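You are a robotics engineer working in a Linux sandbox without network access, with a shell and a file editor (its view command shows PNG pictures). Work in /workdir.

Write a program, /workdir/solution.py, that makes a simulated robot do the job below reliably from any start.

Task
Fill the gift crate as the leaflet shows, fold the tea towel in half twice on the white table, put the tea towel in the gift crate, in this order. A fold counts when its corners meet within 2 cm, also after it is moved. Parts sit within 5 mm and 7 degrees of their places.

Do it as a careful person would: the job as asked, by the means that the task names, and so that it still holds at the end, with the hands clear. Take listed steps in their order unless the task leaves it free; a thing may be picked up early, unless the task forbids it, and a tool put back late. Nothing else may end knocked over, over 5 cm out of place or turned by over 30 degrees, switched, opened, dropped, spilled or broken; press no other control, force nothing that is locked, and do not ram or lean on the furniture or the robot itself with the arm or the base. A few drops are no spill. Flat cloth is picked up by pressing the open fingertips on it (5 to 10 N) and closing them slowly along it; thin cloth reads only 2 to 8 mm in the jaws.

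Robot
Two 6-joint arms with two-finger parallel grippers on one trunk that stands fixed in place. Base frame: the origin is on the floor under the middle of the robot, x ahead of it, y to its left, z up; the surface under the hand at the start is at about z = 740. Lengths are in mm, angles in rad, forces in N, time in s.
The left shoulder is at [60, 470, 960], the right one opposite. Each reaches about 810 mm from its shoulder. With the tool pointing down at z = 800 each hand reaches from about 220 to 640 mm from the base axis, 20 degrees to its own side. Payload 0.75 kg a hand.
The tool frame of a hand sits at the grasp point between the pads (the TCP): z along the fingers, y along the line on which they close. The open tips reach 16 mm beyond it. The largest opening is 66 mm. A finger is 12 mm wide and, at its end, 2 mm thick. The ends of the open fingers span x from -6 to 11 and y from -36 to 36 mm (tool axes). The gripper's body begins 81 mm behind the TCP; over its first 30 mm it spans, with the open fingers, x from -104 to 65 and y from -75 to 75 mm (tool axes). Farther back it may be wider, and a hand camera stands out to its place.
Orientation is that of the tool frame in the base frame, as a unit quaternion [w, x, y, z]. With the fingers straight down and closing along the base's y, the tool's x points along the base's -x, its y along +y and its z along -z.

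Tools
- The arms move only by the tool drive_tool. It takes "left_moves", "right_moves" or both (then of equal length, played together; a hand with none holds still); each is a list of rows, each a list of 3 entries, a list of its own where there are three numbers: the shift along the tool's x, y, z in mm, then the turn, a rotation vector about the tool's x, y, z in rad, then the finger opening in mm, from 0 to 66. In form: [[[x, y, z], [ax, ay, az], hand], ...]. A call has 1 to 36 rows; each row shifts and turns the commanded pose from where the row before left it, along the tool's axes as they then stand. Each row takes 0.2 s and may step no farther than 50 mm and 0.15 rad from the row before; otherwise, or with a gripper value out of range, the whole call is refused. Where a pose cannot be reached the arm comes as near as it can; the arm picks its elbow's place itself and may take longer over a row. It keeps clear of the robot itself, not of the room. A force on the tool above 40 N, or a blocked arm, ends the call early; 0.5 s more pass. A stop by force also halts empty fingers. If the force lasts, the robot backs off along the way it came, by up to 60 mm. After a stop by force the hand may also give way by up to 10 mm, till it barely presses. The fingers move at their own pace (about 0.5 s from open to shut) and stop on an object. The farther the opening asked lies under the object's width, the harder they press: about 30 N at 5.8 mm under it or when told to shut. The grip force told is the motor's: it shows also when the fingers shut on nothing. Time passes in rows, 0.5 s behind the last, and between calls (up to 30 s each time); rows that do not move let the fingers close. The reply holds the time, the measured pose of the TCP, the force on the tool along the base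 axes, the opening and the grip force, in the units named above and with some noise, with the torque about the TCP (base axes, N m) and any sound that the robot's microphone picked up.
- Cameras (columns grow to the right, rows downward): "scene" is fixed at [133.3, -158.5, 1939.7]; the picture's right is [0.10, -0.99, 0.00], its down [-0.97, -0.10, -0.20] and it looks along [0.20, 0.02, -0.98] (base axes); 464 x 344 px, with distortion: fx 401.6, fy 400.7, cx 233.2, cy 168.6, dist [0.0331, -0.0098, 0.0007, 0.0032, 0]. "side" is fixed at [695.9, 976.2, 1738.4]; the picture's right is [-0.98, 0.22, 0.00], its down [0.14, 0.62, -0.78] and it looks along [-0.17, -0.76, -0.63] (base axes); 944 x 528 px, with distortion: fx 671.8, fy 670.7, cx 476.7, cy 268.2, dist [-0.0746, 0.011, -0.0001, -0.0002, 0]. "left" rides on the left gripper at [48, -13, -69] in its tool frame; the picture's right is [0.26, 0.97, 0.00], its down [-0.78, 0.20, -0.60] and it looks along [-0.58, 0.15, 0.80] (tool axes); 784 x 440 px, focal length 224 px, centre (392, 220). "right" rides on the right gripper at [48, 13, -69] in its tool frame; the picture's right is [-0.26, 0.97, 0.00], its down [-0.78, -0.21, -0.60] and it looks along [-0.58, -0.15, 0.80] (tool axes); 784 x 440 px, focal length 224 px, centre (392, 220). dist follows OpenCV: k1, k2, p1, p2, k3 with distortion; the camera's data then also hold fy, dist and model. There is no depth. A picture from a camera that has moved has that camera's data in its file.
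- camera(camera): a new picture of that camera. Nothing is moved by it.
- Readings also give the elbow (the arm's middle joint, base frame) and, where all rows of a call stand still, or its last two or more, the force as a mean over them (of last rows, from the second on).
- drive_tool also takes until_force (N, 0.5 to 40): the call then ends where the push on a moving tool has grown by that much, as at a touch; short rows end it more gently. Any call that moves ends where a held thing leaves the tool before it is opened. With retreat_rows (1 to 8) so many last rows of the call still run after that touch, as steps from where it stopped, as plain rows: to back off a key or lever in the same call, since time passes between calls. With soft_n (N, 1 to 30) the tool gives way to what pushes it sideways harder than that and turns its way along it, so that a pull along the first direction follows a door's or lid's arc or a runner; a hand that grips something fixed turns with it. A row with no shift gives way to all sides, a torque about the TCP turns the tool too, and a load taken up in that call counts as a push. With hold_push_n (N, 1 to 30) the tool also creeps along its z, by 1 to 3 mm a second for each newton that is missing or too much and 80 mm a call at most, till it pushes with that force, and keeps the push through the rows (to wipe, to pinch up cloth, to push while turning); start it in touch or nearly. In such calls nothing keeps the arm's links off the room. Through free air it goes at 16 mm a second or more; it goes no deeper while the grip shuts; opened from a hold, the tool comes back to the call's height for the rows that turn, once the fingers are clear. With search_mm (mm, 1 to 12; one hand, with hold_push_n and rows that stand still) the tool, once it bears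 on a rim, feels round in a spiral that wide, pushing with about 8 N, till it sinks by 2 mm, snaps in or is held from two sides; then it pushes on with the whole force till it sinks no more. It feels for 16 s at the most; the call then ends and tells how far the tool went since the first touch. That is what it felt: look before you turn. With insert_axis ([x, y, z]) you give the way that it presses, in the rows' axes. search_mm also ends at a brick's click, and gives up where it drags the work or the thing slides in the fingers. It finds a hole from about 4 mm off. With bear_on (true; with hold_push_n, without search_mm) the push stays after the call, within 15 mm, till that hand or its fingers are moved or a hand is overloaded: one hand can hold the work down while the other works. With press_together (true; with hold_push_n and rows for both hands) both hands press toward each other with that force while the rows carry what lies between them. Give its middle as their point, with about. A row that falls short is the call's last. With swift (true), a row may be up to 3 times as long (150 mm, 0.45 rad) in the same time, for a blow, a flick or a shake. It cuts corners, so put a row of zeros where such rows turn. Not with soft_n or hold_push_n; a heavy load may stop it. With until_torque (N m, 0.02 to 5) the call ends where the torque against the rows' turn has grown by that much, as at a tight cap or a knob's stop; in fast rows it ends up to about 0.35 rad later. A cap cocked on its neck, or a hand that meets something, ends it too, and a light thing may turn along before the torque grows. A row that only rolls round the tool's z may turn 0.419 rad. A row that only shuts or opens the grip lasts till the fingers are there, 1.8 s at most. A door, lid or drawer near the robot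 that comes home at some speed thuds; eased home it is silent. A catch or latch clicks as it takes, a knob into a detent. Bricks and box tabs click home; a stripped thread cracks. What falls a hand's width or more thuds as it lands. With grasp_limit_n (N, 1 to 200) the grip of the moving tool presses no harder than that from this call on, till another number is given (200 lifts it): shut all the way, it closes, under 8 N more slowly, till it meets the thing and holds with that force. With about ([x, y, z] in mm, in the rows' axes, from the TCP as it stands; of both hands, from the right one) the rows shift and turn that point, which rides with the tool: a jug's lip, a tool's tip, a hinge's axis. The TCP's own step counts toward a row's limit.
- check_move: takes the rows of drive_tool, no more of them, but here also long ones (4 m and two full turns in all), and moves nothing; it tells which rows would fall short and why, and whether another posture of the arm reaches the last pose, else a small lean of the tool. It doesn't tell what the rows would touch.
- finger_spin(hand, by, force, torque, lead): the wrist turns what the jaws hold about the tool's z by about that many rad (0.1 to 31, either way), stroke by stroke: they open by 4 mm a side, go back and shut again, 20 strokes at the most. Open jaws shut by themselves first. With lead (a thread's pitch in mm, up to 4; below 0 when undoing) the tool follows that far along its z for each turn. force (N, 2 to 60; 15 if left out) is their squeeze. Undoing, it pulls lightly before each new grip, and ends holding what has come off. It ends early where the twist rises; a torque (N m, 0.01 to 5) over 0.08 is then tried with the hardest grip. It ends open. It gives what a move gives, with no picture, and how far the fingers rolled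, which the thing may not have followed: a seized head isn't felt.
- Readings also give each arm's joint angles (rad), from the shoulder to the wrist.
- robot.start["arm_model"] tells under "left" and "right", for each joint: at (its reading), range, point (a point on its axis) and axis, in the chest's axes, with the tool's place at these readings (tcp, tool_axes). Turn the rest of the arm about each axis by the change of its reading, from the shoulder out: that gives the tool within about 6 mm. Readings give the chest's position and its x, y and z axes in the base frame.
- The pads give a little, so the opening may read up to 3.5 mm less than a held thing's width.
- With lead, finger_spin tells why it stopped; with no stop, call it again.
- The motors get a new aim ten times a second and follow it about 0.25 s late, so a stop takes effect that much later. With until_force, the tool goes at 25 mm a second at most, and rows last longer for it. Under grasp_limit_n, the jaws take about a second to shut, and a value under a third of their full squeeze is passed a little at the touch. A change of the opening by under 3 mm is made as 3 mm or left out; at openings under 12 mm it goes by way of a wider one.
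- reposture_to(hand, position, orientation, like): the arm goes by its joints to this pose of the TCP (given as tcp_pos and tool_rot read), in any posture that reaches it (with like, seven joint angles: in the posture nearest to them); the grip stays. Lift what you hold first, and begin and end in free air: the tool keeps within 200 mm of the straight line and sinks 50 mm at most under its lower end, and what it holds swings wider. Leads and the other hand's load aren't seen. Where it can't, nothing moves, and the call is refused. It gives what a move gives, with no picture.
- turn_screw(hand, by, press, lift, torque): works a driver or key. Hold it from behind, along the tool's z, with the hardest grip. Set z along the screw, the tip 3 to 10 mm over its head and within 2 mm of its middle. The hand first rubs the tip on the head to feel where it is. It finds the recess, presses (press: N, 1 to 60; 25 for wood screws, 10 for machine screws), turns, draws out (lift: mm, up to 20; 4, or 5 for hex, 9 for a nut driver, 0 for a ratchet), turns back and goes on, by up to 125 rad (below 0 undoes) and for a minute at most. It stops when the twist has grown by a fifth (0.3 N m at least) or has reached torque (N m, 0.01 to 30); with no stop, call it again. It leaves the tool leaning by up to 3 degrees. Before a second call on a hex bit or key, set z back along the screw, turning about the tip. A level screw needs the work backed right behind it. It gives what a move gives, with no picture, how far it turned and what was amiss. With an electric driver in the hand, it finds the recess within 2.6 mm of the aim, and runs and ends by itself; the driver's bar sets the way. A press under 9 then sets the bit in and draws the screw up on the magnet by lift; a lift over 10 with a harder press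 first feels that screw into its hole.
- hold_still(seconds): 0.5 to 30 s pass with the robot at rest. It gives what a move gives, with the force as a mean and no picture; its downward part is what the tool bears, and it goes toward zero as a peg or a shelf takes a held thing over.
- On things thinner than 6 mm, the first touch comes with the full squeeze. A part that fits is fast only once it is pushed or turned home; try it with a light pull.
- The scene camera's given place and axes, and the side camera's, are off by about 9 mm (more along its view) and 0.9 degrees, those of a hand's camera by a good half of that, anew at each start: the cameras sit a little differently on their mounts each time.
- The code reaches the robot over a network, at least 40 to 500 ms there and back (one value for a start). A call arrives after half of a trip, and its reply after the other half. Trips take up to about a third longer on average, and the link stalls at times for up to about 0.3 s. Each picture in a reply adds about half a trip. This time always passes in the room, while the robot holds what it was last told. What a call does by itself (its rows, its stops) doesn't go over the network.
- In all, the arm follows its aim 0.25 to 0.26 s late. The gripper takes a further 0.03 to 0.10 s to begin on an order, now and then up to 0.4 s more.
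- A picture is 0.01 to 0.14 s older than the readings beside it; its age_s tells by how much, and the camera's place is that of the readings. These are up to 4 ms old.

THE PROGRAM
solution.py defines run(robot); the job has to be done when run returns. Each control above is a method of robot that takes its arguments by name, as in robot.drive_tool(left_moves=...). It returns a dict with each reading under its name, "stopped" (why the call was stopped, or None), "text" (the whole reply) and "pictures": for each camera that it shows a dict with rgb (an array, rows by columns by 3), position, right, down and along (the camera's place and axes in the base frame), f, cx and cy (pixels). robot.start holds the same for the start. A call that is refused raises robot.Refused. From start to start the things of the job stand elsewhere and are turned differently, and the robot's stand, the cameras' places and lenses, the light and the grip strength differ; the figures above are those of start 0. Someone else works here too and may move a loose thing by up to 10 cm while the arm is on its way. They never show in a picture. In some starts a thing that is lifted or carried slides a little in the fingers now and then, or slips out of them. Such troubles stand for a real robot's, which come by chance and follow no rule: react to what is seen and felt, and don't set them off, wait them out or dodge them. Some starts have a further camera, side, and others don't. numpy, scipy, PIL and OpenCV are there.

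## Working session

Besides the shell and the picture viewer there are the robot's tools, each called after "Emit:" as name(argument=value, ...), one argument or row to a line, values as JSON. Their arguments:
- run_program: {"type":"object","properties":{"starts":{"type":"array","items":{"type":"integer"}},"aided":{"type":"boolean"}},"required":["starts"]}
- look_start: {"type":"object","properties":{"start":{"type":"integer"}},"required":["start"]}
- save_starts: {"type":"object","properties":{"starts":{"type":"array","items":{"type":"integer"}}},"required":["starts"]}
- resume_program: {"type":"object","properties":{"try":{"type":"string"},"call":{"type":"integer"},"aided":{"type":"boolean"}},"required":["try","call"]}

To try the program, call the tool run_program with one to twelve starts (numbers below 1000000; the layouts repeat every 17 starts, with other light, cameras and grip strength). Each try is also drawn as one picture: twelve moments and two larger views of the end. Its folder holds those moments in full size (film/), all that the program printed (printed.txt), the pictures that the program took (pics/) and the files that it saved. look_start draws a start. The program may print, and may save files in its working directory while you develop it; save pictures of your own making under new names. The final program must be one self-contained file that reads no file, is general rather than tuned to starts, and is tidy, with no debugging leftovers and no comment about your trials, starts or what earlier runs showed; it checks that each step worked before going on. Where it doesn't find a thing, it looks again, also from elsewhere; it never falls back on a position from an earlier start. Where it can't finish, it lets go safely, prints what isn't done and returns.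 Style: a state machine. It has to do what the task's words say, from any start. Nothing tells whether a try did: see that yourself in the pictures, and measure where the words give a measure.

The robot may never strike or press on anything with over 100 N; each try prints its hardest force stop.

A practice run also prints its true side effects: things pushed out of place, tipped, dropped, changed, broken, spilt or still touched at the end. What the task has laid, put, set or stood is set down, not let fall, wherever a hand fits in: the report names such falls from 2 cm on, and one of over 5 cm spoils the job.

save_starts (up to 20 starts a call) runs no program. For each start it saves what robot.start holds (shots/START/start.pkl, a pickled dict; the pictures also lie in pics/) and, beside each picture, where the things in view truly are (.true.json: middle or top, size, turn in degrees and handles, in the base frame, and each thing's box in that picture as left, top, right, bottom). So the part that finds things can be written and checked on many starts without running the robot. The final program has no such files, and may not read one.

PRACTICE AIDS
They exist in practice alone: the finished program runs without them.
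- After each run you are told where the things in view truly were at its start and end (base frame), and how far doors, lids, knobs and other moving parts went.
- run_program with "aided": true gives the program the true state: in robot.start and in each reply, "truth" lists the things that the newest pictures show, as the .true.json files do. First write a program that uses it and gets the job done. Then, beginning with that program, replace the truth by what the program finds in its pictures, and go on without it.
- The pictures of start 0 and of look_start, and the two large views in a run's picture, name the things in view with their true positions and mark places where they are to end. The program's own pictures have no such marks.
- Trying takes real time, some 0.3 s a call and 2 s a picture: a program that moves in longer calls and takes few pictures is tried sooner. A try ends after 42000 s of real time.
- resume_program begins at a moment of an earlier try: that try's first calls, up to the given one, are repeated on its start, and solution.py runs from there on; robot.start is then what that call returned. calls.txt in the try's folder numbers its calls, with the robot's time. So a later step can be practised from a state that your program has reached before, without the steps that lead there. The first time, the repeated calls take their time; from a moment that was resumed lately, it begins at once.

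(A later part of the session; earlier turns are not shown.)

Emit:
run_program(
  starts=[6,23,40,57,74,91],
  aided=true,
)

```text
start 6: the program ran to its end; ended at 0 s after 0 calls; force stops 0; side effects: none; picture: runs/020_start6/film.png
truly, at the start (base frame, mm): gift crate middle [618.0, -385.0, 760.0], turned -56.0 degrees; crate divider middle [406.0, 348.0, 767.0], turned 161.0 degrees; rhubarb sauce jar middle [390.0, -142.0, 768.0], turned -9.0 degrees; chia jam jar middle [606.0, 75.0, 768.0], turned -43.0 degrees; maple syrup jar middle [626.0, -142.0, 768.0], turned -131.0 degrees; chutney jar middle [513.0, -124.0, 768.0], turned 68.0 degrees; jam spoon middle [646.0, 442.0, 804.0], turned -105.0 degrees; syrup dipper middle [632.0, 388.0, 800.0], turned -105.0 degrees; tea towel middle [456.0, 157.0, 759.0], its own corners [[571.0, 124.0, 741.0], [517.0, 190.0, 741.0], [313.0, 144.0, 741.0], [440.0, 207.0, 782.0]], 19% lying open; white table top [580.0, 50.0, 740.0], turned 90.0 degrees; gift crate top [592.0, -402.0, 746.0], turned 124.0 degrees; slotted block middle [406.0, 348.0, 749.0], turned -109.0 degrees
truly, at the end (base frame, mm): gift crate middle [618.0, -385.0, 760.0], turned -56.0 degrees; crate divider middle [406.0, 348.0, 767.0], turned 161.0 degrees; rhubarb sauce jar middle [390.0, -142.0, 768.0], turned -9.0 degrees; chia jam jar middle [606.0, 75.0, 768.0], turned -43.0 degrees; maple syrup jar middle [626.0, -142.0, 768.0], turned -131.0 degrees; chutney jar middle [513.0, -124.0, 768.0], turned 68.0 degrees; jam spoon middle [646.0, 442.0, 804.0], turned -105.0 degrees; syrup dipper middle [632.0, 388.0, 800.0], turned -105.0 degrees; tea towel middle [456.0, 157.0, 759.0], its own corners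 [[571.0, 124.0, 741.0], [517.0, 190.0, 741.0], [313.0, 144.0, 741.0], [440.0, 207.0, 782.0]], 19% lying open; white table top [580.0, 50.0, 740.0], turned 90.0 degrees; gift crate top [592.0, -402.0, 746.0], turned 124.0 degrees; slotted block middle [406.0, 348.0, 749.0], turned -109.0 degrees
began 21:56:02
AttributeError("Can't get local object 'run.<locals>.work.<locals>.trials'")
ended 21:56:02 real 1 cpu 1 sim 0.0

start 23: the program ran to its end; ended at 0 s after 0 calls; force stops 0; side effects: none; picture: runs/020_start23/film.png
truly, at the start (base frame, mm): gift crate middle [618.0, -385.0, 760.0], turned -56.0 degrees; crate divider middle [406.0, 348.0, 767.0], turned 161.0 degrees; rhubarb sauce jar middle [390.0, -142.0, 768.0], turned -9.0 degrees; chia jam jar middle [606.0, 75.0, 768.0], turned -43.0 degrees; maple syrup jar middle [626.0, -142.0, 768.0], turned -131.0 degrees; chutney jar middle [513.0, -124.0, 768.0], turned 68.0 degrees; jam spoon middle [646.0, 442.0, 804.0], turned -105.0 degrees; syrup dipper middle [632.0, 388.0, 800.0], turned -105.0 degrees; tea towel middle [456.0, 157.0, 759.0], its own corners [[571.0, 124.0, 741.0], [517.0, 190.0, 741.0], [313.0, 144.0, 741.0], [440.0, 207.0, 782.0]], 19% lying open; white table top [580.0, 50.0, 740.0], turned 90.0 degrees; gift crate top [593.0, -402.0, 746.0], turned 124.0 degrees
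truly, at the end (base frame, mm): gift crate middle [618.0, -385.0, 760.0], turned -56.0 degrees; crate divider middle [406.0, 348.0, 767.0], turned 161.0 degrees; rhubarb sauce jar middle [390.0, -142.0, 768.0], turned -9.0 degrees; chia jam jar middle [606.0, 75.0, 768.0], turned -43.0 degrees; maple syrup jar middle [626.0, -142.0, 768.0], turned -131.0 degrees; chutney jar middle [513.0, -124.0, 768.0], turned 68.0 degrees; jam spoon middle [646.0, 442.0, 804.0], turned -105.0 degrees; syrup dipper middle [632.0, 388.0, 800.0], turned -105.0 degrees; tea towel middle [456.0, 157.0, 759.0], its own corners [[571.0, 124.0, 741.0], [517.0, 190.0, 741.0], [313.0, 144.0, 741.0], [440.0, 207.0, 782.0]], 19% lying open; white table top [580.0, 50.0, 740.0], turned 90.0 degrees; gift crate top [593.0, -402.0, 746.0], turned 124.0 degrees
began 21:56:00
AttributeError("Can't get local object 'run.<locals>.work.<locals>.trials'")
ended 21:56:01 real 0 cpu 1 sim 0.0

start 40: the program ran to its end; ended at 0 s after 0 calls; force stops 0; side effects: none; picture: runs/020_start40/film.png
truly, at the start (base frame, mm): gift crate middle [618.0, -385.0, 760.0], turned -56.0 degrees; crate divider middle [406.0, 348.0, 767.0], turned 161.0 degrees; rhubarb sauce jar middle [390.0, -142.0, 768.0], turned -9.0 degrees; chia jam jar middle [606.0, 75.0, 768.0], turned -43.0 degrees; maple syrup jar middle [626.0, -142.0, 768.0], turned -131.0 degrees; chutney jar middle [513.0, -124.0, 768.0], turned 68.0 degrees; jam spoon middle [646.0, 442.0, 804.0], turned -105.0 degrees; syrup dipper middle [632.0, 388.0, 800.0], turned -105.0 degrees; tea towel middle [456.0, 157.0, 759.0], its own corners [[571.0, 124.0, 741.0], [517.0, 190.0, 741.0], [313.0, 144.0, 741.0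], [440.0, 207.0, 782.0]], 19% lying open; white table top [580.0, 50.0, 740.0], turned 90.0 degrees; gift crate top [592.0, -402.0, 746.0], turned 124.0 degrees; slotted block middle [406.0, 348.0, 749.0], turned -109.0 degrees
truly, at the end (base frame, mm): gift crate middle [618.0, -385.0, 760.0], turned -56.0 degrees; crate divider middle [406.0, 348.0, 767.0], turned 161.0 degrees; rhubarb sauce jar middle [390.0, -142.0, 768.0], turned -9.0 degrees; chia jam jar middle [606.0, 75.0, 768.0], turned -43.0 degrees; maple syrup jar middle [626.0, -142.0, 768.0], turned -131.0 degrees; chutney jar middle [513.0, -124.0, 768.0], turned 68.0 degrees; jam spoon middle [646.0, 442.0, 804.0], turned -105.0 degrees; syrup dipper middle [632.0, 388.0, 800.0], turned -105.0 degrees; tea towel middle [456.0, 157.0, 759.0], its own corners [[571.0, 124.0, 741.0], [517.0, 190.0, 741.0], [313.0, 144.0, 741.0], [440.0, 207.0, 782.0]], 19% lying open; white table top [580.0, 50.0, 740.0], turned 90.0 degrees; gift crate top [592.0, -402.0, 746.0], turned 124.0 degrees; slotted block middle [406.0, 348.0, 749.0], turned -109.0 degrees
began 21:56:01
AttributeError("Can't get local object 'run.<locals>.work.<locals>.trials'")
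ended 21:56:01 real 1 cpu 1 sim 0.0

start 57: the program ran to its end; ended at 0 s after 0 calls; force stops 0; side effects: none; picture: runs/020_start57/film.png
truly, at the start (base frame, mm): gift crate middle [618.0, -385.0, 760.0], turned -56.0 degrees; crate divider middle [406.0, 348.0, 767.0], turned 161.0 degrees; rhubarb sauce jar middle [390.0, -142.0, 768.0], turned -9.0 degrees; chia jam jar middle [606.0, 75.0, 768.0], turned -43.0 degrees; maple syrup jar middle [626.0, -142.0, 768.0], turned -131.0 degrees; chutney jar middle [513.0, -124.0, 768.0], turned 68.0 degrees; jam spoon middle [646.0, 442.0, 804.0], turned -105.0 degrees; syrup dipper middle [632.0, 388.0, 800.0], turned -105.0 degrees; tea towel middle [456.0, 157.0, 759.0], its own corners [[571.0, 124.0, 741.0], [517.0, 190.0, 741.0], [313.0, 144.0, 741.0], [440.0, 207.0, 782.0]], 19% lying open; white table top [580.0, 50.0, 740.0], turned 90.0 degrees; gift crate top [592.0, -402.0, 746.0], turned 124.0 degrees
truly, at the end (base frame, mm): gift crate middle [618.0, -385.0, 760.0], turned -56.0 degrees; crate divider middle [406.0, 348.0, 767.0], turned 161.0 degrees; rhubarb sauce jar middle [390.0, -142.0, 768.0], turned -9.0 degrees; chia jam jar middle [606.0, 75.0, 768.0], turned -43.0 degrees; maple syrup jar middle [626.0, -142.0, 768.0], turned -131.0 degrees; chutney jar middle [513.0, -124.0, 768.0], turned 68.0 degrees; jam spoon middle [646.0, 442.0, 804.0], turned -105.0 degrees; syrup dipper middle [632.0, 388.0, 800.0], turned -105.0 degrees; tea towel middle [456.0, 157.0, 759.0], its own corners [[571.0, 124.0, 741.0], [517.0, 190.0, 741.0], [313.0, 144.0, 741.0], [440.0, 207.0, 782.0]], 19% lying open; white table top [580.0, 50.0, 740.0], turned 90.0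 degrees; gift crate top [592.0, -402.0, 746.0], turned 124.0 degrees
began 21:56:03
AttributeError("Can't get local object 'run.<locals>.work.<locals>.trials'")
ended 21:56:03 real 0 cpu 1 sim 0.0

start 74: the program ran to its end; ended at 0 s after 0 calls; force stops 0; side effects: none; picture: runs/020_start74/film.png
truly, at the start (base frame, mm): gift crate middle [618.0, -385.0, 760.0], turned -56.0 degrees; crate divider middle [406.0, 348.0, 767.0], turned 161.0 degrees; rhubarb sauce jar middle [390.0, -142.0, 768.0], turned -9.0 degrees; chia jam jar middle [606.0, 75.0, 768.0], turned -43.0 degrees; maple syrup jar middle [626.0, -142.0, 768.0], turned -131.0 degrees; chutney jar middle [513.0, -124.0, 768.0], turned 68.0 degrees; jam spoon middle [646.0, 442.0, 804.0], turned -105.0 degrees; syrup dipper middle [632.0, 388.0, 800.0], turned -105.0 degrees; tea towel middle [456.0, 157.0, 759.0], its own corners [[571.0, 124.0, 741.0], [517.0, 190.0, 741.0], [313.0, 144.0, 741.0], [440.0, 207.0, 782.0]], 19% lying open; white table top [580.0, 50.0, 740.0], turned 90.0 degrees; gift crate top [592.0, -402.0, 746.0], turned 124.0 degrees; slotted block middle [406.0, 348.0, 749.0], turned -109.0 degrees
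truly, at the end (base frame, mm): gift crate middle [618.0, -385.0, 760.0], turned -56.0 degrees; crate divider middle [406.0, 348.0, 767.0], turned 161.0 degrees; rhubarb sauce jar middle [390.0, -142.0, 768.0], turned -9.0 degrees; chia jam jar middle [606.0, 75.0, 768.0], turned -43.0 degrees; maple syrup jar middle [626.0, -142.0, 768.0], turned -131.0 degrees; chutney jar middle [513.0, -124.0, 768.0], turned 68.0 degrees; jam spoon middle [646.0, 442.0, 804.0], turned -105.0 degrees; syrup dipper middle [632.0, 388.0, 800.0], turned -105.0 degrees; tea towel middle [456.0, 157.0, 759.0], its own corners [[571.0, 124.0, 741.0], [517.0, 190.0, 741.0], [313.0, 144.0, 741.0], [440.0, 207.0, 782.0]], 19% lying open; white table top [580.0, 50.0, 740.0], turned 90.0 degrees; gift crate top [592.0, -402.0, 746.0], turned 124.0 degrees; slotted block middle [406.0, 348.0, 749.0], turned -109.0 degrees
began 21:56:01
AttributeError("Can't get local object 'run.<locals>.work.<locals>.trials'")
ended 21:56:02 real 0 cpu 1 sim 0.0

start 91: the program ran to its end; ended at 0 s after 0 calls; force stops 0; side effects: none; picture: runs/020_start91/film.png
truly, at the start (base frame, mm): gift crate middle [618.0, -385.0, 760.0], turned -56.0 degrees; crate divider middle [406.0, 348.0, 767.0], turned 161.0 degrees; rhubarb sauce jar middle [390.0, -142.0, 768.0], turned -9.0 degrees; chia jam jar middle [606.0, 75.0, 768.0], turned -43.0 degrees; maple syrup jar middle [626.0, -142.0, 768.0], turned -131.0 degrees; chutney jar middle [513.0, -124.0, 768.0], turned 68.0 degrees; jam spoon middle [646.0, 442.0, 804.0], turned -105.0 degrees; syrup dipper middle [632.0, 388.0, 800.0], turned -105.0 degrees; tea towel middle [456.0, 157.0, 759.0], its own corners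 [[571.0, 124.0, 741.0], [517.0, 190.0, 741.0], [313.0, 144.0, 741.0], [440.0, 207.0, 782.0]], 19% lying open; white table top [580.0, 50.0, 740.0], turned 90.0 degrees; gift crate top [592.0, -402.0, 746.0], turned 124.0 degrees; slotted block middle [406.0, 348.0, 749.0], turned -109.0 degrees
truly, at the end (base frame, mm): gift crate middle [618.0, -385.0, 760.0], turned -56.0 degrees; crate divider middle [406.0, 348.0, 767.0], turned 161.0 degrees; rhubarb sauce jar middle [390.0, -142.0, 768.0], turned -9.0 degrees; chia jam jar middle [606.0, 75.0, 768.0], turned -43.0 degrees; maple syrup jar middle [626.0, -142.0, 768.0], turned -131.0 degrees; chutney jar middle [513.0, -124.0, 768.0], turned 68.0 degrees; jam spoon middle [646.0, 442.0, 804.0], turned -105.0 degrees; syrup dipper middle [632.0, 388.0, 800.0], turned -105.0 degrees; tea towel middle [456.0, 157.0, 759.0], its own corners [[571.0, 124.0, 741.0], [517.0, 190.0, 741.0], [313.0, 144.0, 741.0], [440.0, 207.0, 782.0]], 19% lying open; white table top [580.0, 50.0, 740.0], turned 90.0 degrees; gift crate top [592.0, -402.0, 746.0], turned 124.0 degrees; slotted block middle [406.0, 348.0, 749.0], turned -109.0 degrees
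began 21:56:03
AttributeError("Can't get local object 'run.<locals>.work.<locals>.trials'")
ended 21:56:03 real 0 cpu 1 sim 0.0
```

```bash
cd /workdir && ls && wc -l src/*.py exp/*.py && cat build.sh && cat exp/p3.py
```

```text
build.sh
d.sh
ed.py
exp
lib0.py
pics
runs
shots
show.py
solution.py
src
start0
tmp
   177 src/a_geom.py
   240 src/b_view.py
   206 src/c_arm.py
   201 src/d_rig.py
   222 src/e_models.py
   181 src/f_plan.py
   238 src/g_bench.py
   330 src/h_fill.py
   396 src/i_towel.py
    66 src/j_job.py
    22 exp/aid.py
    84 exp/core0.py
    35 exp/crate0.py
    68 exp/dev.py
    46 exp/e1.py
    23 exp/e2.py
    16 exp/e3.py
     7 exp/e4.py
    13 exp/e5.py
    22 exp/e6.py
     3 exp/full.py
    42 exp/logger.py
    41 exp/p1.py
    40 exp/p2.py
    52 exp/p3.py
     3 exp/res.py
    11 exp/v1.py
    24 exp/v2.py
  2809 total
#!/bin/bash
# build.sh -> final solution (drops lines marked "# DEV"); build.sh exp/a.py ... -> dev build with logger
cd /workdir
if [ $# -eq 0 ]; then cat src/*.py | grep -v '# DEV$' > solution.py; else cat src/*.py exp/dev.py "$@" exp/logger.py > solution.py; fi
python3 -c "import solution"

import os
def trial(job, arm, kind, axis):
    b, f = job.bench, job.folder
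    C = own(); order = np.argsort(-C[:, 1] * arm.outward); pair = C[order[:2]]; rest = C[order[2:]].mean(0)
    u = unit(at_height(rest - pair.mean(0), 0)); v = np.cross(UP, u); v = v if v[0] < 0 else -v
    tip = at_height((pair @ u).max() * u + (pair @ v).max() * v, TABLE) - job.offset
    d, e = (u, v) if axis == 0 else (v, u)
    name, opening, along, across, press = kind
    if name == 'wedge':
        offers = []
        for turn, side in itertools.product((0, -.3, .3, -.6, .6), (-1, 1)):
            R = downward(heading(u) + turn + side * math.pi / 2, 0.85, heading(u) + turn); low = R[:, 1] * np.sign(-R[2, 1])
            T = pose(tip - 14 * u + across * v - R @ vec(4, 0, 17) - low * (opening / 2 + 2), R)
            offers.append((arm.strain(T) + 8 * turn ** 2, T))
        T, = f.choose(offers); low = T[:3, 1] * np.sign(-T[2, 1])
    else:
        T, = f.choose(f.pinch_poses(arm, tip + along * d + across * e, [heading(d)]))
    b.go(arm, shifted(T, 55 * UP), opening); b.move(Path(arm).line(shifted(T, 14 * UP), 20))
    path = Path(arm).correct().line(T, 5); back = unit(at_height(arm.shoulder - T[:3, 3], 0))
    if name == 'wedge':
        f.play(path.by(press * (0.57 * back - UP), 3).by((14 + along) * u, 4)); b.look(arm)
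        f.play(Path(arm).open(0).by(low * opening / 2 * .5).wait(1))
    elif name == 'push':
        f.play(path); path = Path(arm).wait(4)
        for w in [*np.arange(opening - 5, 13, -5), 0]: path.open(w).wait(1)
        st = b.run(path, hold_push_n=press); b.align_soft = True; z = tips(arm)[2]
    else:
        path.by(press * (0.57 * back - UP), 5)
        for w in [*np.linspace(opening, 14, max(2, round((opening - 10) / 5)))[1:], 0]: path.open(w).by(-0.1 * UP)
        f.play(path)
    w0, F, at = arm.width, arm.force[2], (tips(arm) - apply(T, NIP)).round()
    f.play(Path(arm).by((38 + press) * UP, 10)); b.look(arm)
    dbg('TRIAL', arm.side, kind, axis, 'lean', round(math.acos(-T[2, 2]) / DEG), 'gap', norm(pair[0] - pair[1]), w0, F, at, 'width', arm.width, 'z', np.sort(own()[order[:2], 2]) - 740)
    f.play(Path(arm).line(pose(at_height(arm.goal[:3, 3], T[2, 3] + 9), T[:3, :3]), 8))
    f.yaws[arm] = 0; f.release(arm)
    if name == 'push': b.align(arm)
KINDS = [('pinch', 30, 24, 21, 7), ('pinch', 30, 24, 21, 18), ('pinch', 60, 39, 21, 7), ('pinch', 60, 39, 21, 18),
         ('push', 60, 39, 21, 8), ('pinch', 60, 16, 21, 10), ('wedge', 30, 28, 25, 5), ('pinch', 18, 21, 21, 18)]
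def run(robot):
    def work():
        k = int(os.getcwd().split('start')[1]) // 17
        job = Job(robot); job.packer.next_part = lambda: State.MAKE_ROOM
        def trials():
            job.offset = at_height(LOG.truth['gift crate']['centre'] - job.bench.crate[:3, 3], 0)
            for i in range(8):
                try: trial(job, job.bench.arms[(i + k // 4) % 2], KINDS[(3 * i + k) % 8], (k // 2) % 2)
                except Trouble as t: dbg('TRIAL trouble', t)
            return State.DONE
        job.folder.second_fold = trials
        job.run()
    guarded(work)
```

```bash
cd /workdir && cat src/i_towel.py
```

```text
# --------------------------------------------------------------------------
# The tea towel. It is lifted by its corners so that its own weight straightens it.
# --------------------------------------------------------------------------

TOWEL_WIDTH, TOWEL_LENGTH = 300.0, 380.0
DIAGONAL = math.hypot(TOWEL_WIDTH, TOWEL_LENGTH)
NIP = vec(8, 0, 16.5)  # where the fingertips hold cloth, in the tool frame
PINCH, INSET = 30.0, 21.0  # the opening for a pinch, and how far from both edges of a corner it is made
CLOTH = 1.1  # the least opening that cloth gives

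Corner = collections.namedtuple("Corner", "tip inward")


def tips(arm):
    return apply(arm.pose, NIP)


def tips_at(point, R):
    return pose(point - R @ NIP, R)


def crossing(lines):
    """The point nearest to some lines, each given by two points, and how far the farthest passes from it."""
    across = [np.eye(3) - np.outer(unit(b - a), unit(b - a)) for a, b in lines]
    point = np.linalg.lstsq(sum(across), sum(M @ a for M, (a, _) in zip(across, lines)), rcond=None)[0]
    return point, max(norm(M @ (point - a)) for M, (a, _) in zip(across, lines))


def corner_of(points, outward):
    """The corner of a patch that lies farthest in a direction: the tightest right angle around it."""
    tip = points[(points @ outward).argmax()]
    close = points[np.linalg.norm(points - tip, axis=1) < 50] - tip
    wedges = []
    for angle in heading(-close.mean(0)) + np.linspace(-0.5, 0.5, 41):
        normals = np.array([toward(angle - math.pi / 4), toward(angle + math.pi / 4)])
        apex = (close @ normals.T).max(0) @ normals
        wedges.append((norm(apex) + 5 * norm(toward(angle) + unit(close.mean(0))), apex, -toward(angle)))
    _, apex, inward = cheapest(wedges)
    return Corner(at_height(tip + apex * min(1, 6 / (norm(apex) + 1e-6)), TABLE), inward)


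class Folder:
    def __init__(self, bench):
        self.bench = bench
        self.left, self.right = bench.arms
        self.site = None  # the middle of the line on which the folds are to lie
        self.yaws = {}  # for each hand that holds the towel, how it is turned
        self.swaps = 0  # how often the hanging towel has gone from hand to hand
        self.span = None  # the length of cloth between the hands
        self.corners = None  # the two far corners of the towel where it lies, the left first

    def hold_poses(self, arm, point, yaw, before):
        """(cost, pose) for the ways to hold the fingertips at a point."""
        way = heading(point - arm.shoulder)
        for lean, aside, turn in itertools.product(np.arange(0, 1.45, 0.12), (0, -0.5, 0.5), (0, -0.4, 0.4)):
            T = tips_at(point, downward(yaw + turn, lean, way + aside))
            yield arm.strain(T) + abs(lean - 0.35) + abs(aside) + 5 * abs(turn) + norm(gap(before, T)[3:]), T

    def pinch_poses(self, arm, point, lines):
        """(cost, pose) for the ways to pinch at a point; the fingers close on a level line, best one of these."""
        for line, side, turn, lean in itertools.product(lines, (-1, 1), np.arange(-3, 4) * 0.2, np.arange(0.12, 1, 0.12)):
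            R = downward(line + side * math.pi / 2 + turn, lean)
            T = tips_at(at_height(point, TABLE + 2 + 3 * math.sin(lean)), R)
            yield arm.strain(T) + arm.strain(shifted(T, 50 * UP)) / 3 + abs(lean - 0.4) + 8 * turn ** 2, T

    def choose(self, *offers):
        """One pose from each hand's offers: the cheapest that keep clear of the room and of each other."""
        obstacles, shape = [(ROOM, pose(-20 * UP))] + self.bench.things(), hand(PINCH)
        ranked = [sorted((option for option in offer if option[0] < math.inf), key=lambda option: option[0])
                  for offer in offers]
        clear = [itertools.islice((option for option in options if clearance(shape, option[1], obstacles, 9) > 8), 25)
                 for options in ranked]
        for choice in sorted(itertools.product(*clear), key=lambda choice: sum(cost for cost, _ in choice)):
            first, *others = poses = [T for _, T in choice]
            if clearance(shape, first, [(shape, T) for T in others]) > 24:
                return poses
        raise Trouble("the hands cannot get there")

    def play(self, *paths):
        """Cloth that shifts in the fingers may stop a call, so go on for as long as they still feel it."""
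        for _ in range(8):
            stopped = self.bench.run(*paths)
            if any(arm.width < CLOTH for arm in self.yaws):
                raise Trouble("it has left the fingers")
            if not stopped:
                return
            if "left the tool" not in stopped:
                break
        raise Trouble(stopped)

    def draw(self, *stops, step=28.0):
        """Take the hands that hold the towel through stops, each a point for every such hand, the left first."""
        paths = [Path(arm) for arm in self.bench.arms if arm in self.yaws]
        for points in stops:
            begins = [apply(path.end, NIP) for path in paths]
            legs = math.ceil(max(map(norm, np.subtract(points, begins))) / 150 + 0.01)
            turns = [wrap(self.yaws[path.arm] - tool_yaw(path.end)) for path in paths]
            for rest in np.linspace(1, 0, legs + 1)[1:]:
                goals = self.choose(*(self.hold_poses(path.arm, point + rest * (begin - point),
                                                      self.yaws[path.arm] - rest * turn, path.end)
                                      for path, point, begin, turn in zip(paths, points, begins, turns)))
                effort = max(norm(gap(path.end, T) * (1, 1, 1, 150, 150, 150)) for path, T in zip(paths, goals))
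                for path, T in zip(paths, goals):
                    path.line(T, rows=math.ceil(effort / step + 0.01))
        self.play(*paths)
        dbg('  drew', [path.arm.width for path in paths], *[tips(path.arm).round() for path in paths], '|', *own())  # DEV

    def pinch(self, jobs, opening=PINCH):
        """Press the open fingertips on the cloth, close them slowly and lift. `jobs` gives each arm a point and lines."""
        bench = self.bench
        goals = dict(zip(jobs, self.choose(*(self.pinch_poses(arm, *job) for arm, job in jobs.items()))))
        dbg('  pinch', *[(arm.side, apply(T, NIP).round(), round(tool_yaw(T) / DEG), round(math.acos(-T[2, 2]) / DEG)) for arm, T in goals.items()])  # DEV
        for arm, T in goals.items():
            bench.go(arm, shifted(T, 55 * UP), opening)
        bench.move(*(Path(arm).line(shifted(T, 12 * UP), 20) for arm, T in goals.items()))
        bench.settle(*goals, tries=1)
        # A soft arm pushes straight down when it is sent down and back.
        paths = [Path(arm).line(T, 5).by(4 * unit(at_height(arm.shoulder - T[:3, 3], 0)) - 7 * UP, 5)
                 for arm, T in goals.items()]
        for path, width in itertools.product(paths, [*np.linspace(opening, 14, 5)[1:], 0]):
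            path.open(width).by(-0.1 * UP)
        self.play(*paths)
        dbg('  pinched', *[(arm.width, (tips(arm) - apply(T, NIP)).round(), arm.force[2]) for arm, T in goals.items()])  # DEV
        self.play(*(Path(arm).line(shifted(T, 30 * UP), 10) for arm, T in goals.items()))
        [bench.look(arm) for arm in goals]; dbg('  lifted', [arm.width for arm in goals], *own())  # DEV
        self.yaws.update({arm: tool_yaw(T) for arm, T in goals.items() if arm.width > CLOTH})

    def pinch_corners(self, corners, extra=0.0):
        self.pinch({arm: (tip + (INSET + extra / 2) * math.sqrt(2) * inward, heading(inward) + vec(-45, 45) * DEG)
                    for arm, (tip, inward) in corners.items()}, PINCH + extra)

    def release(self, *arms):
        for arm in arms:
            del self.yaws[arm]
        away = {arm: unit(UP - 2 * arm.goal[:3, 2]) for arm in arms}
        self.play(*(Path(arm).open(24).wait(1).by(24 * away[arm], 8).by(45 * away[arm], 25) for arm in arms))

    def face_inward(self):
        """From now on, turn the hands so that their cameras look past the edges of the towel."""
        self.yaws = {arm: -0.85 * arm.outward for arm in self.yaws}

    def corner_in(self, view, expected):
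        """The corner that a view shows near an expected one, and whether all around its tip is in sight."""
        points = self.bench.towel_points(view, near(pose(expected.tip), 120), 1.0)
        if len(points) < 500:
            return expected, False
        found = corner_of(points, -expected.inward)
        around = found.tip + [6 * toward(angle) for angle in range(6)]
        clear = view.shows(around).all() and abs(found.tip - expected.tip).max() < 108
        dbg('  corner', view.arm and view.arm.side, clear, (found.tip - expected.tip)[:2].round(), round(heading(found.inward) / DEG), 'true', (min(own(), key=lambda c: norm(c - found.tip)) - found.tip).round())  # DEV
        return found, clear

    def find_corner(self, arm, corner):
        """Look closely for the corner that is expected to lie like this one."""
        seen = corner
        for distance in (220, 300, 220):
            seen, clear = self.corner_in(self.bench.peek(arm, seen.tip, distance, lean=0.2), Corner(seen.tip, corner.inward))
            if clear:
                return seen
        raise Trouble("a corner is not to be seen")

    def take_corners(self, corners):
        """Pinch a corner with each of these arms, and try again with a wider bite where that fails."""
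        for attempt in range(4):
            found = {arm: self.find_corner(arm, corner) for arm, corner in corners.items()}
            self.pinch_corners(found, 4 * attempt)
            corners = {arm: corner for arm, corner in found.items() if arm not in self.yaws}
            if not corners:
                return
        raise Trouble("the fingers do not catch it")

    def make_room(self):
        """Choose where to fold, and move the empty block off that place."""
        bench = self.bench
        x = max(bench.edges[0] + 40, 280)
        fixed, loose = (ndimage.distance_transform_edt(bench.free_space(things)[FLOOR[:, 0, 0] > x] > 0) * CELL
                        for things in (bench.things(bench.block), [(BLOCK, bench.block.pose)]))

        def margin(room, y):
            return room[:round(250 / CELL), abs(FLOOR[0, :, 1] - y) < TOWEL_WIDTH / 2].min()

        def cost(y):
            stretch = norm(self.left.shoulder[:2] - (x + TOWEL_LENGTH / 2, abs(y) - TOWEL_WIDTH / 2))
            return (abs(y - 30) / 150 + 4 * ramp(stretch, 660, 740) ** 2
                    + 6 * ramp(margin(fixed, y), 70, 10) ** 2 + 2 * ramp(margin(loose, y), 60, 25))
        y = min(range(-200, 260, 10), key=cost)
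        self.site = vec(x, y, TABLE)
        dbg('site', self.site, margin(fixed, y), margin(loose, y))  # DEV
        return State.MOVE_BLOCK if margin(loose, y) < 30 else State.LIFT_TOWEL

    def patch(self, view):
        points = self.bench.towel_points(view)
        if len(points) < 300:
            raise Trouble("the towel is not to be seen")
        return points

    def lift_towel(self):
        """Take the heap by the part that sticks out most."""
        bench = self.bench
        bench.park()
        middle = self.patch(bench.look()).mean(0)
        for attempt in range(4):
            points = self.patch(bench.peek(self.left, middle - 30 * EX, 330, lean=0.05))
            middle = points.mean(0)
            end = max(points, key=lambda p: norm(p - middle) - 0.3 * p[0])
            inward = unit(points[np.linalg.norm(points - end, axis=1) < 50].mean(0) - end)
            dbg('end', end, *own())  # DEV
            bench.heap, self.swaps = None, 0
            self.pinch({self.left: (end + (26 + 8 * attempt) * inward, [0, 1, 2])}, 40 + 8 * attempt)
            if self.yaws:
                self.draw([at_height(middle, TABLE + 220)], step=35)
                return State.TAKE_DIAGONAL
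        raise Trouble("the fingers do not catch it")

    def facing(self, arm, point, distance, aside, lean):
        """A pose with the fingertips some way before a point in the air, about `aside` from the arm's own way."""
        offers = []
        for turn, more in itertools.product((0, -0.2, 0.2, -0.4, 0.4), (0, -0.15, 0.15, -0.3, 0.3)):
            way = heading(point - arm.shoulder) + aside + turn
            T = tips_at(point - distance * toward(way), downward(way, lean + more))
            offers.append((arm.strain(T) + 5 * abs(turn) + 5 * abs(more), T))
        return self.choose(offers)[0]

    def lowest_in(self, arm, guess):
        """The eye of a hand's camera, and the point beside a guess in whose line the towel's lowest corner hangs."""
        view = self.bench.look(arm)
        rows, columns = np.nonzero(self.bench.towel_pixels(view))
        points = view.on_plane(np.c_[columns, rows], guess, at_height(guess - view.eye, 0))
        points = points[np.linalg.norm((points - guess)[:, :2], axis=1) < 150]
        if len(points) < 100:
            raise Trouble("it does not hang from the hand")
        return view.eye, points[np.linalg.norm(points - points[points[:, 2].argmin()], axis=1) < 36].mean(0)

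    def catch(self, holder, taker):
        """Take the lowest corner of the hanging towel, found from three sides. Tells whether that worked."""
        bench, sights = self.bench, []
        point = at_height(tips(holder), TABLE + 150)
        for distance, rise, aside, lean in ((170, 30, 0, 0.8), (110, 40, -0.55, 0.8), (110, 40, 0.55, 0.8), (60, 0, 0, 1.2)):
            bench.go(taker, self.facing(taker, point + rise * UP, distance, aside, lean), OPEN)
            sights.append(self.lowest_in(taker, point))
            point, miss = crossing(sights[-3:]) if len(sights) > 1 else (sights[0][1], 0)
            dbg('  lowest', point.round(), miss, 'true', (min(own(), key=lambda c: c[2]) - point).round())  # DEV
            if norm((point - tips(holder))[:2]) > 150 or point[2] < TABLE + 60:
                return False
        T = backed(tips_at(point, taker.goal[:3, :3]), -9)
        if miss > 12 or taker.strain(T) == math.inf:
            return False
        self.play(Path(taker).line(T, 15))
        bench.settle(taker, within=3, tries=1)
        bench.look(taker)  # DEV
        self.play(Path(taker).open(0).wait(1))
        bench.look(taker); dbg('  caught', taker.width, *own())  # DEV
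        if taker.width < CLOTH:
            self.play(Path(taker).open(OPEN).line(backed(T, 80), 30))
            return False
        self.yaws[taker] = tool_yaw(T)
        return True

    def take_diagonal(self):
        """Let the towel hang from one hand and take its lowest corner with the other, until both hold a corner."""
        bench = self.bench
        (holder,) = self.yaws
        taker = bench.other(holder)
        below = vec(350, np.clip(self.site[1], -40, 60), TABLE)
        self.face_inward()
        self.draw([below + (DIAGONAL + 105) * UP], step=35)
        if not any(self.catch(holder, taker) for _ in range(4)):
            raise Trouble("the fingers do not catch it")
        self.span, self.swaps = norm(tips(holder) - tips(taker)), self.swaps + 1
        dbg('span', self.span)  # DEV
        apart = min(self.span - 40, 300) * unit((0, holder.outward, -0.8))
        stops = {holder: below + 230 * UP + apart / 2, taker: below + 230 * UP - apart / 2}
        if self.swaps > 1 and self.span > DIAGONAL - 50 - 10 * self.swaps:
            return State.TAKE_EDGE
        self.draw([stops[arm] for arm in bench.arms], step=35)
        self.release(holder)
        bench.withdraw(holder, vec(0, 120 * holder.outward, 40), 40)
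        return State.TAKE_DIAGONAL

    def abreast(self, x, y, height, apart):
        return [self.site + (x, y + side * apart / 2, height) for side in (1, -1)]

    def farthest(self, x, y, apart):
        """How far, up to x, both hands can go beyond the site."""
        while max(norm((point - arm.shoulder)[:2]) for arm, point in zip(self.bench.arms, self.abreast(x, y, 0, apart))) > 700:
            x -= 10
        return x

    def lay(self, y, apart, hanging, edge):
        """Lower the hanging towel while drawing it toward the robot; its lower edge stays `edge` beyond the site."""
        far = self.farthest(edge + 50, y, apart)
        self.draw(self.abreast(far, y, hanging + 40, apart), step=32)
        self.bench.look()  # DEV
        self.draw(self.abreast(far - 30, y, hanging - 5, apart), self.abreast(far - 100, y, hanging - 50, apart),
                  self.abreast(-10, y, hanging - far + 35, apart), step=22)

    def take_edge(self):
        """Held along its diagonal, the towel trails its other two corners over the table. Pinch one of them."""
        self.face_inward()
        apart = self.span - 25
        y = apart / 2 - 130
        far = self.farthest(575 - self.site[0], y, apart)
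        self.draw(self.abreast(100, y / 2, 370, 300), self.abreast(far, y, 305, apart))
        self.bench.look()  # DEV
        self.draw(self.abreast(0.35 * far, y, 140, apart), self.abreast(0, y, 120, apart), step=22)
        self.bench.look()  # DEV
        right = self.abreast(0, y, 0, apart)[1]
        self.draw([self.site + (40, 175, 45), right + 100 * UP])
        self.release(self.left)
        self.take_corners({self.left: Corner(right + (150, TOWEL_WIDTH ** 2 / DIAGONAL - 70, 0), unit((-1, 0.4, 0)))})
        return State.SPREAD

    def far_corners(self, y, edge, width):
        return [Corner(tip, unit((-1, -side, 0))) for tip, side in zip(self.abreast(edge, y, 0, width), (1, -1))]

    def spread(self):
        """Lay the towel down so that its two free corners lie flat and uncovered."""
        apart, hanging = TOWEL_WIDTH - 2 * INSET - 15, TOWEL_LENGTH - 10
        self.face_inward()
        self.draw([tips(self.left) + 150 * UP, tips(self.right) + 130 * UP], self.abreast(130, 0, hanging, apart))
        self.lay(0, apart, hanging, 240)
        self.draw(self.abreast(40, 0, 70, apart), self.abreast(75, 0, 20, apart))
        self.release(*self.bench.arms)
        return State.FIRST_FOLD

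    def fold(self, y, width, length):
        """Lay half of the hanging towel down, bring the held corners onto those that lie, and let go."""
        bench, yaws, edge = self.bench, self.yaws, length / 2 + 22
        self.face_inward()
        self.lay(y, width - 2 * INSET - 3, length - 10, edge)
        expected = self.far_corners(y, edge, width)
        seen = [self.corner_in(bench.look(arm), corner) for arm, corner in zip(bench.arms, expected)]
        bench.look()  # DEV
        left, right = (corner.tip for corner, _ in seen)
        along = unit(left - right)
        back = np.cross(UP, along)
        ends = np.array([(left + right) / 2 + side * (width / 2 - INSET - 1) * along + (INSET + 2) * back for side in (1, -1)])
        begins = np.array([tips(arm) for arm in bench.arms])
        reach = norm((ends - begins).mean(0)[:2])
        self.yaws = yaws
        self.draw(0.8 * begins + 0.2 * ends + 0.2 * reach * UP, 0.4 * begins + 0.6 * ends + 0.2 * reach * UP,
                  ends + 28 * UP, ends + 12 * UP, step=16)
        bench.settle(*bench.arms, within=2.0, tries=1)
        [bench.look(arm) for arm in bench.arms]; dbg('before release', *own(), *ends)  # DEV
        self.release(*bench.arms)
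        [bench.look(arm) for arm in bench.arms]; dbg('folded', *own())  # DEV
        self.corners = [Corner(tip, unit(back - side * along)) for tip, side in ((left, 1), (right, -1))]

    def first_fold(self):
        self.take_corners(dict(zip(self.bench.arms, self.far_corners(0, 240, TOWEL_WIDTH))))
        self.draw(self.abreast(150, 0, 200, TOWEL_WIDTH - 2 * INSET - 3))
        self.fold(0, TOWEL_WIDTH, TOWEL_LENGTH)
        return State.SECOND_FOLD

    def second_fold(self):
        """Lift the folded towel by one end, give it a quarter turn in the air, and fold it again."""
        bench = self.bench
        bench.park(); bench.look()  # DEV
        turn = 1 if self.site[1] > 0 else -1
        far, opposite = self.corners[::-turn]
        close = Corner(far.tip + unit(far.inward + opposite.inward) * TOWEL_LENGTH / 2, -opposite.inward)
        seeker = self.right if turn > 0 else self.left
        ends = [self.find_corner(seeker, corner) for corner in (far, close)]
        bench.move(bench.aside(seeker))
        self.pinch_corners(dict(zip(bench.arms, ends[::turn])), 6)
        points = [at_height(tips(arm), TABLE) for arm in bench.arms]
        self.draw([point + (0, turn * 90, TOWEL_WIDTH + 25) for point in points])
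        middle, half = (tips(self.left) + tips(self.right)) / 2, (points[0] - points[1]) / 2
        for k in (1, 2, 3):
            self.yaws = {arm: yaw + turn * math.pi / 6 for arm, yaw in self.yaws.items()}
            self.draw([middle + side * rot(turn * k * math.pi / 6 * UP) @ half for side in (1, -1)])
        self.fold(float(np.clip(-30 - self.site[1], -55, 55)), TOWEL_LENGTH / 2 - 6, TOWEL_WIDTH)
        return State.STOW

    def stow(self):
        """Take the folded towel by its spine, and draw it over the rim into the crate."""
        bench, arm = self.bench, self.right
        bench.park(); bench.look()  # DEV
        back = unit(self.corners[0].inward + self.corners[1].inward)
        middle = (self.corners[0].tip + self.corners[1].tip) / 2 + TOWEL_WIDTH / 4 * back
        points = self.patch(bench.peek(arm, middle + 30 * EX, 280, lean=0.1))
        middle = points.mean(0)
        spine = middle + ((points - middle) @ back).max() * back
        dbg(LOG.truth['tea towel'], spine)  # DEV
        self.pinch({arm: (spine - 22 * back, [heading(back)])}, 56)
        self.draw([middle + 150 * UP], [middle + 230 * UP])
        self.yaws[arm] = 0.3 + wrap(heading(bench.crate[:3, 0]) - 0.3, math.pi)
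        bench.look(arm); bench.peek(self.left, middle + 140 * UP, 350, lean=1.0)  # DEV
        self.draw([apply(bench.crate, (0, -150, 230))])
        self.draw(*([apply(bench.crate, (0, y, z))] for y, z in ((-150, 170), (-90, 140), (-20, 75), (22, 32))), step=16)
        bench.look(arm)  # DEV
        self.release(arm)
        bench.peek(arm, apply(bench.crate, (0, -30, 0)), 260); bench.park(); bench.look(); dbg(LOG.truth['tea towel'])  # DEV
        return State.DONE
```

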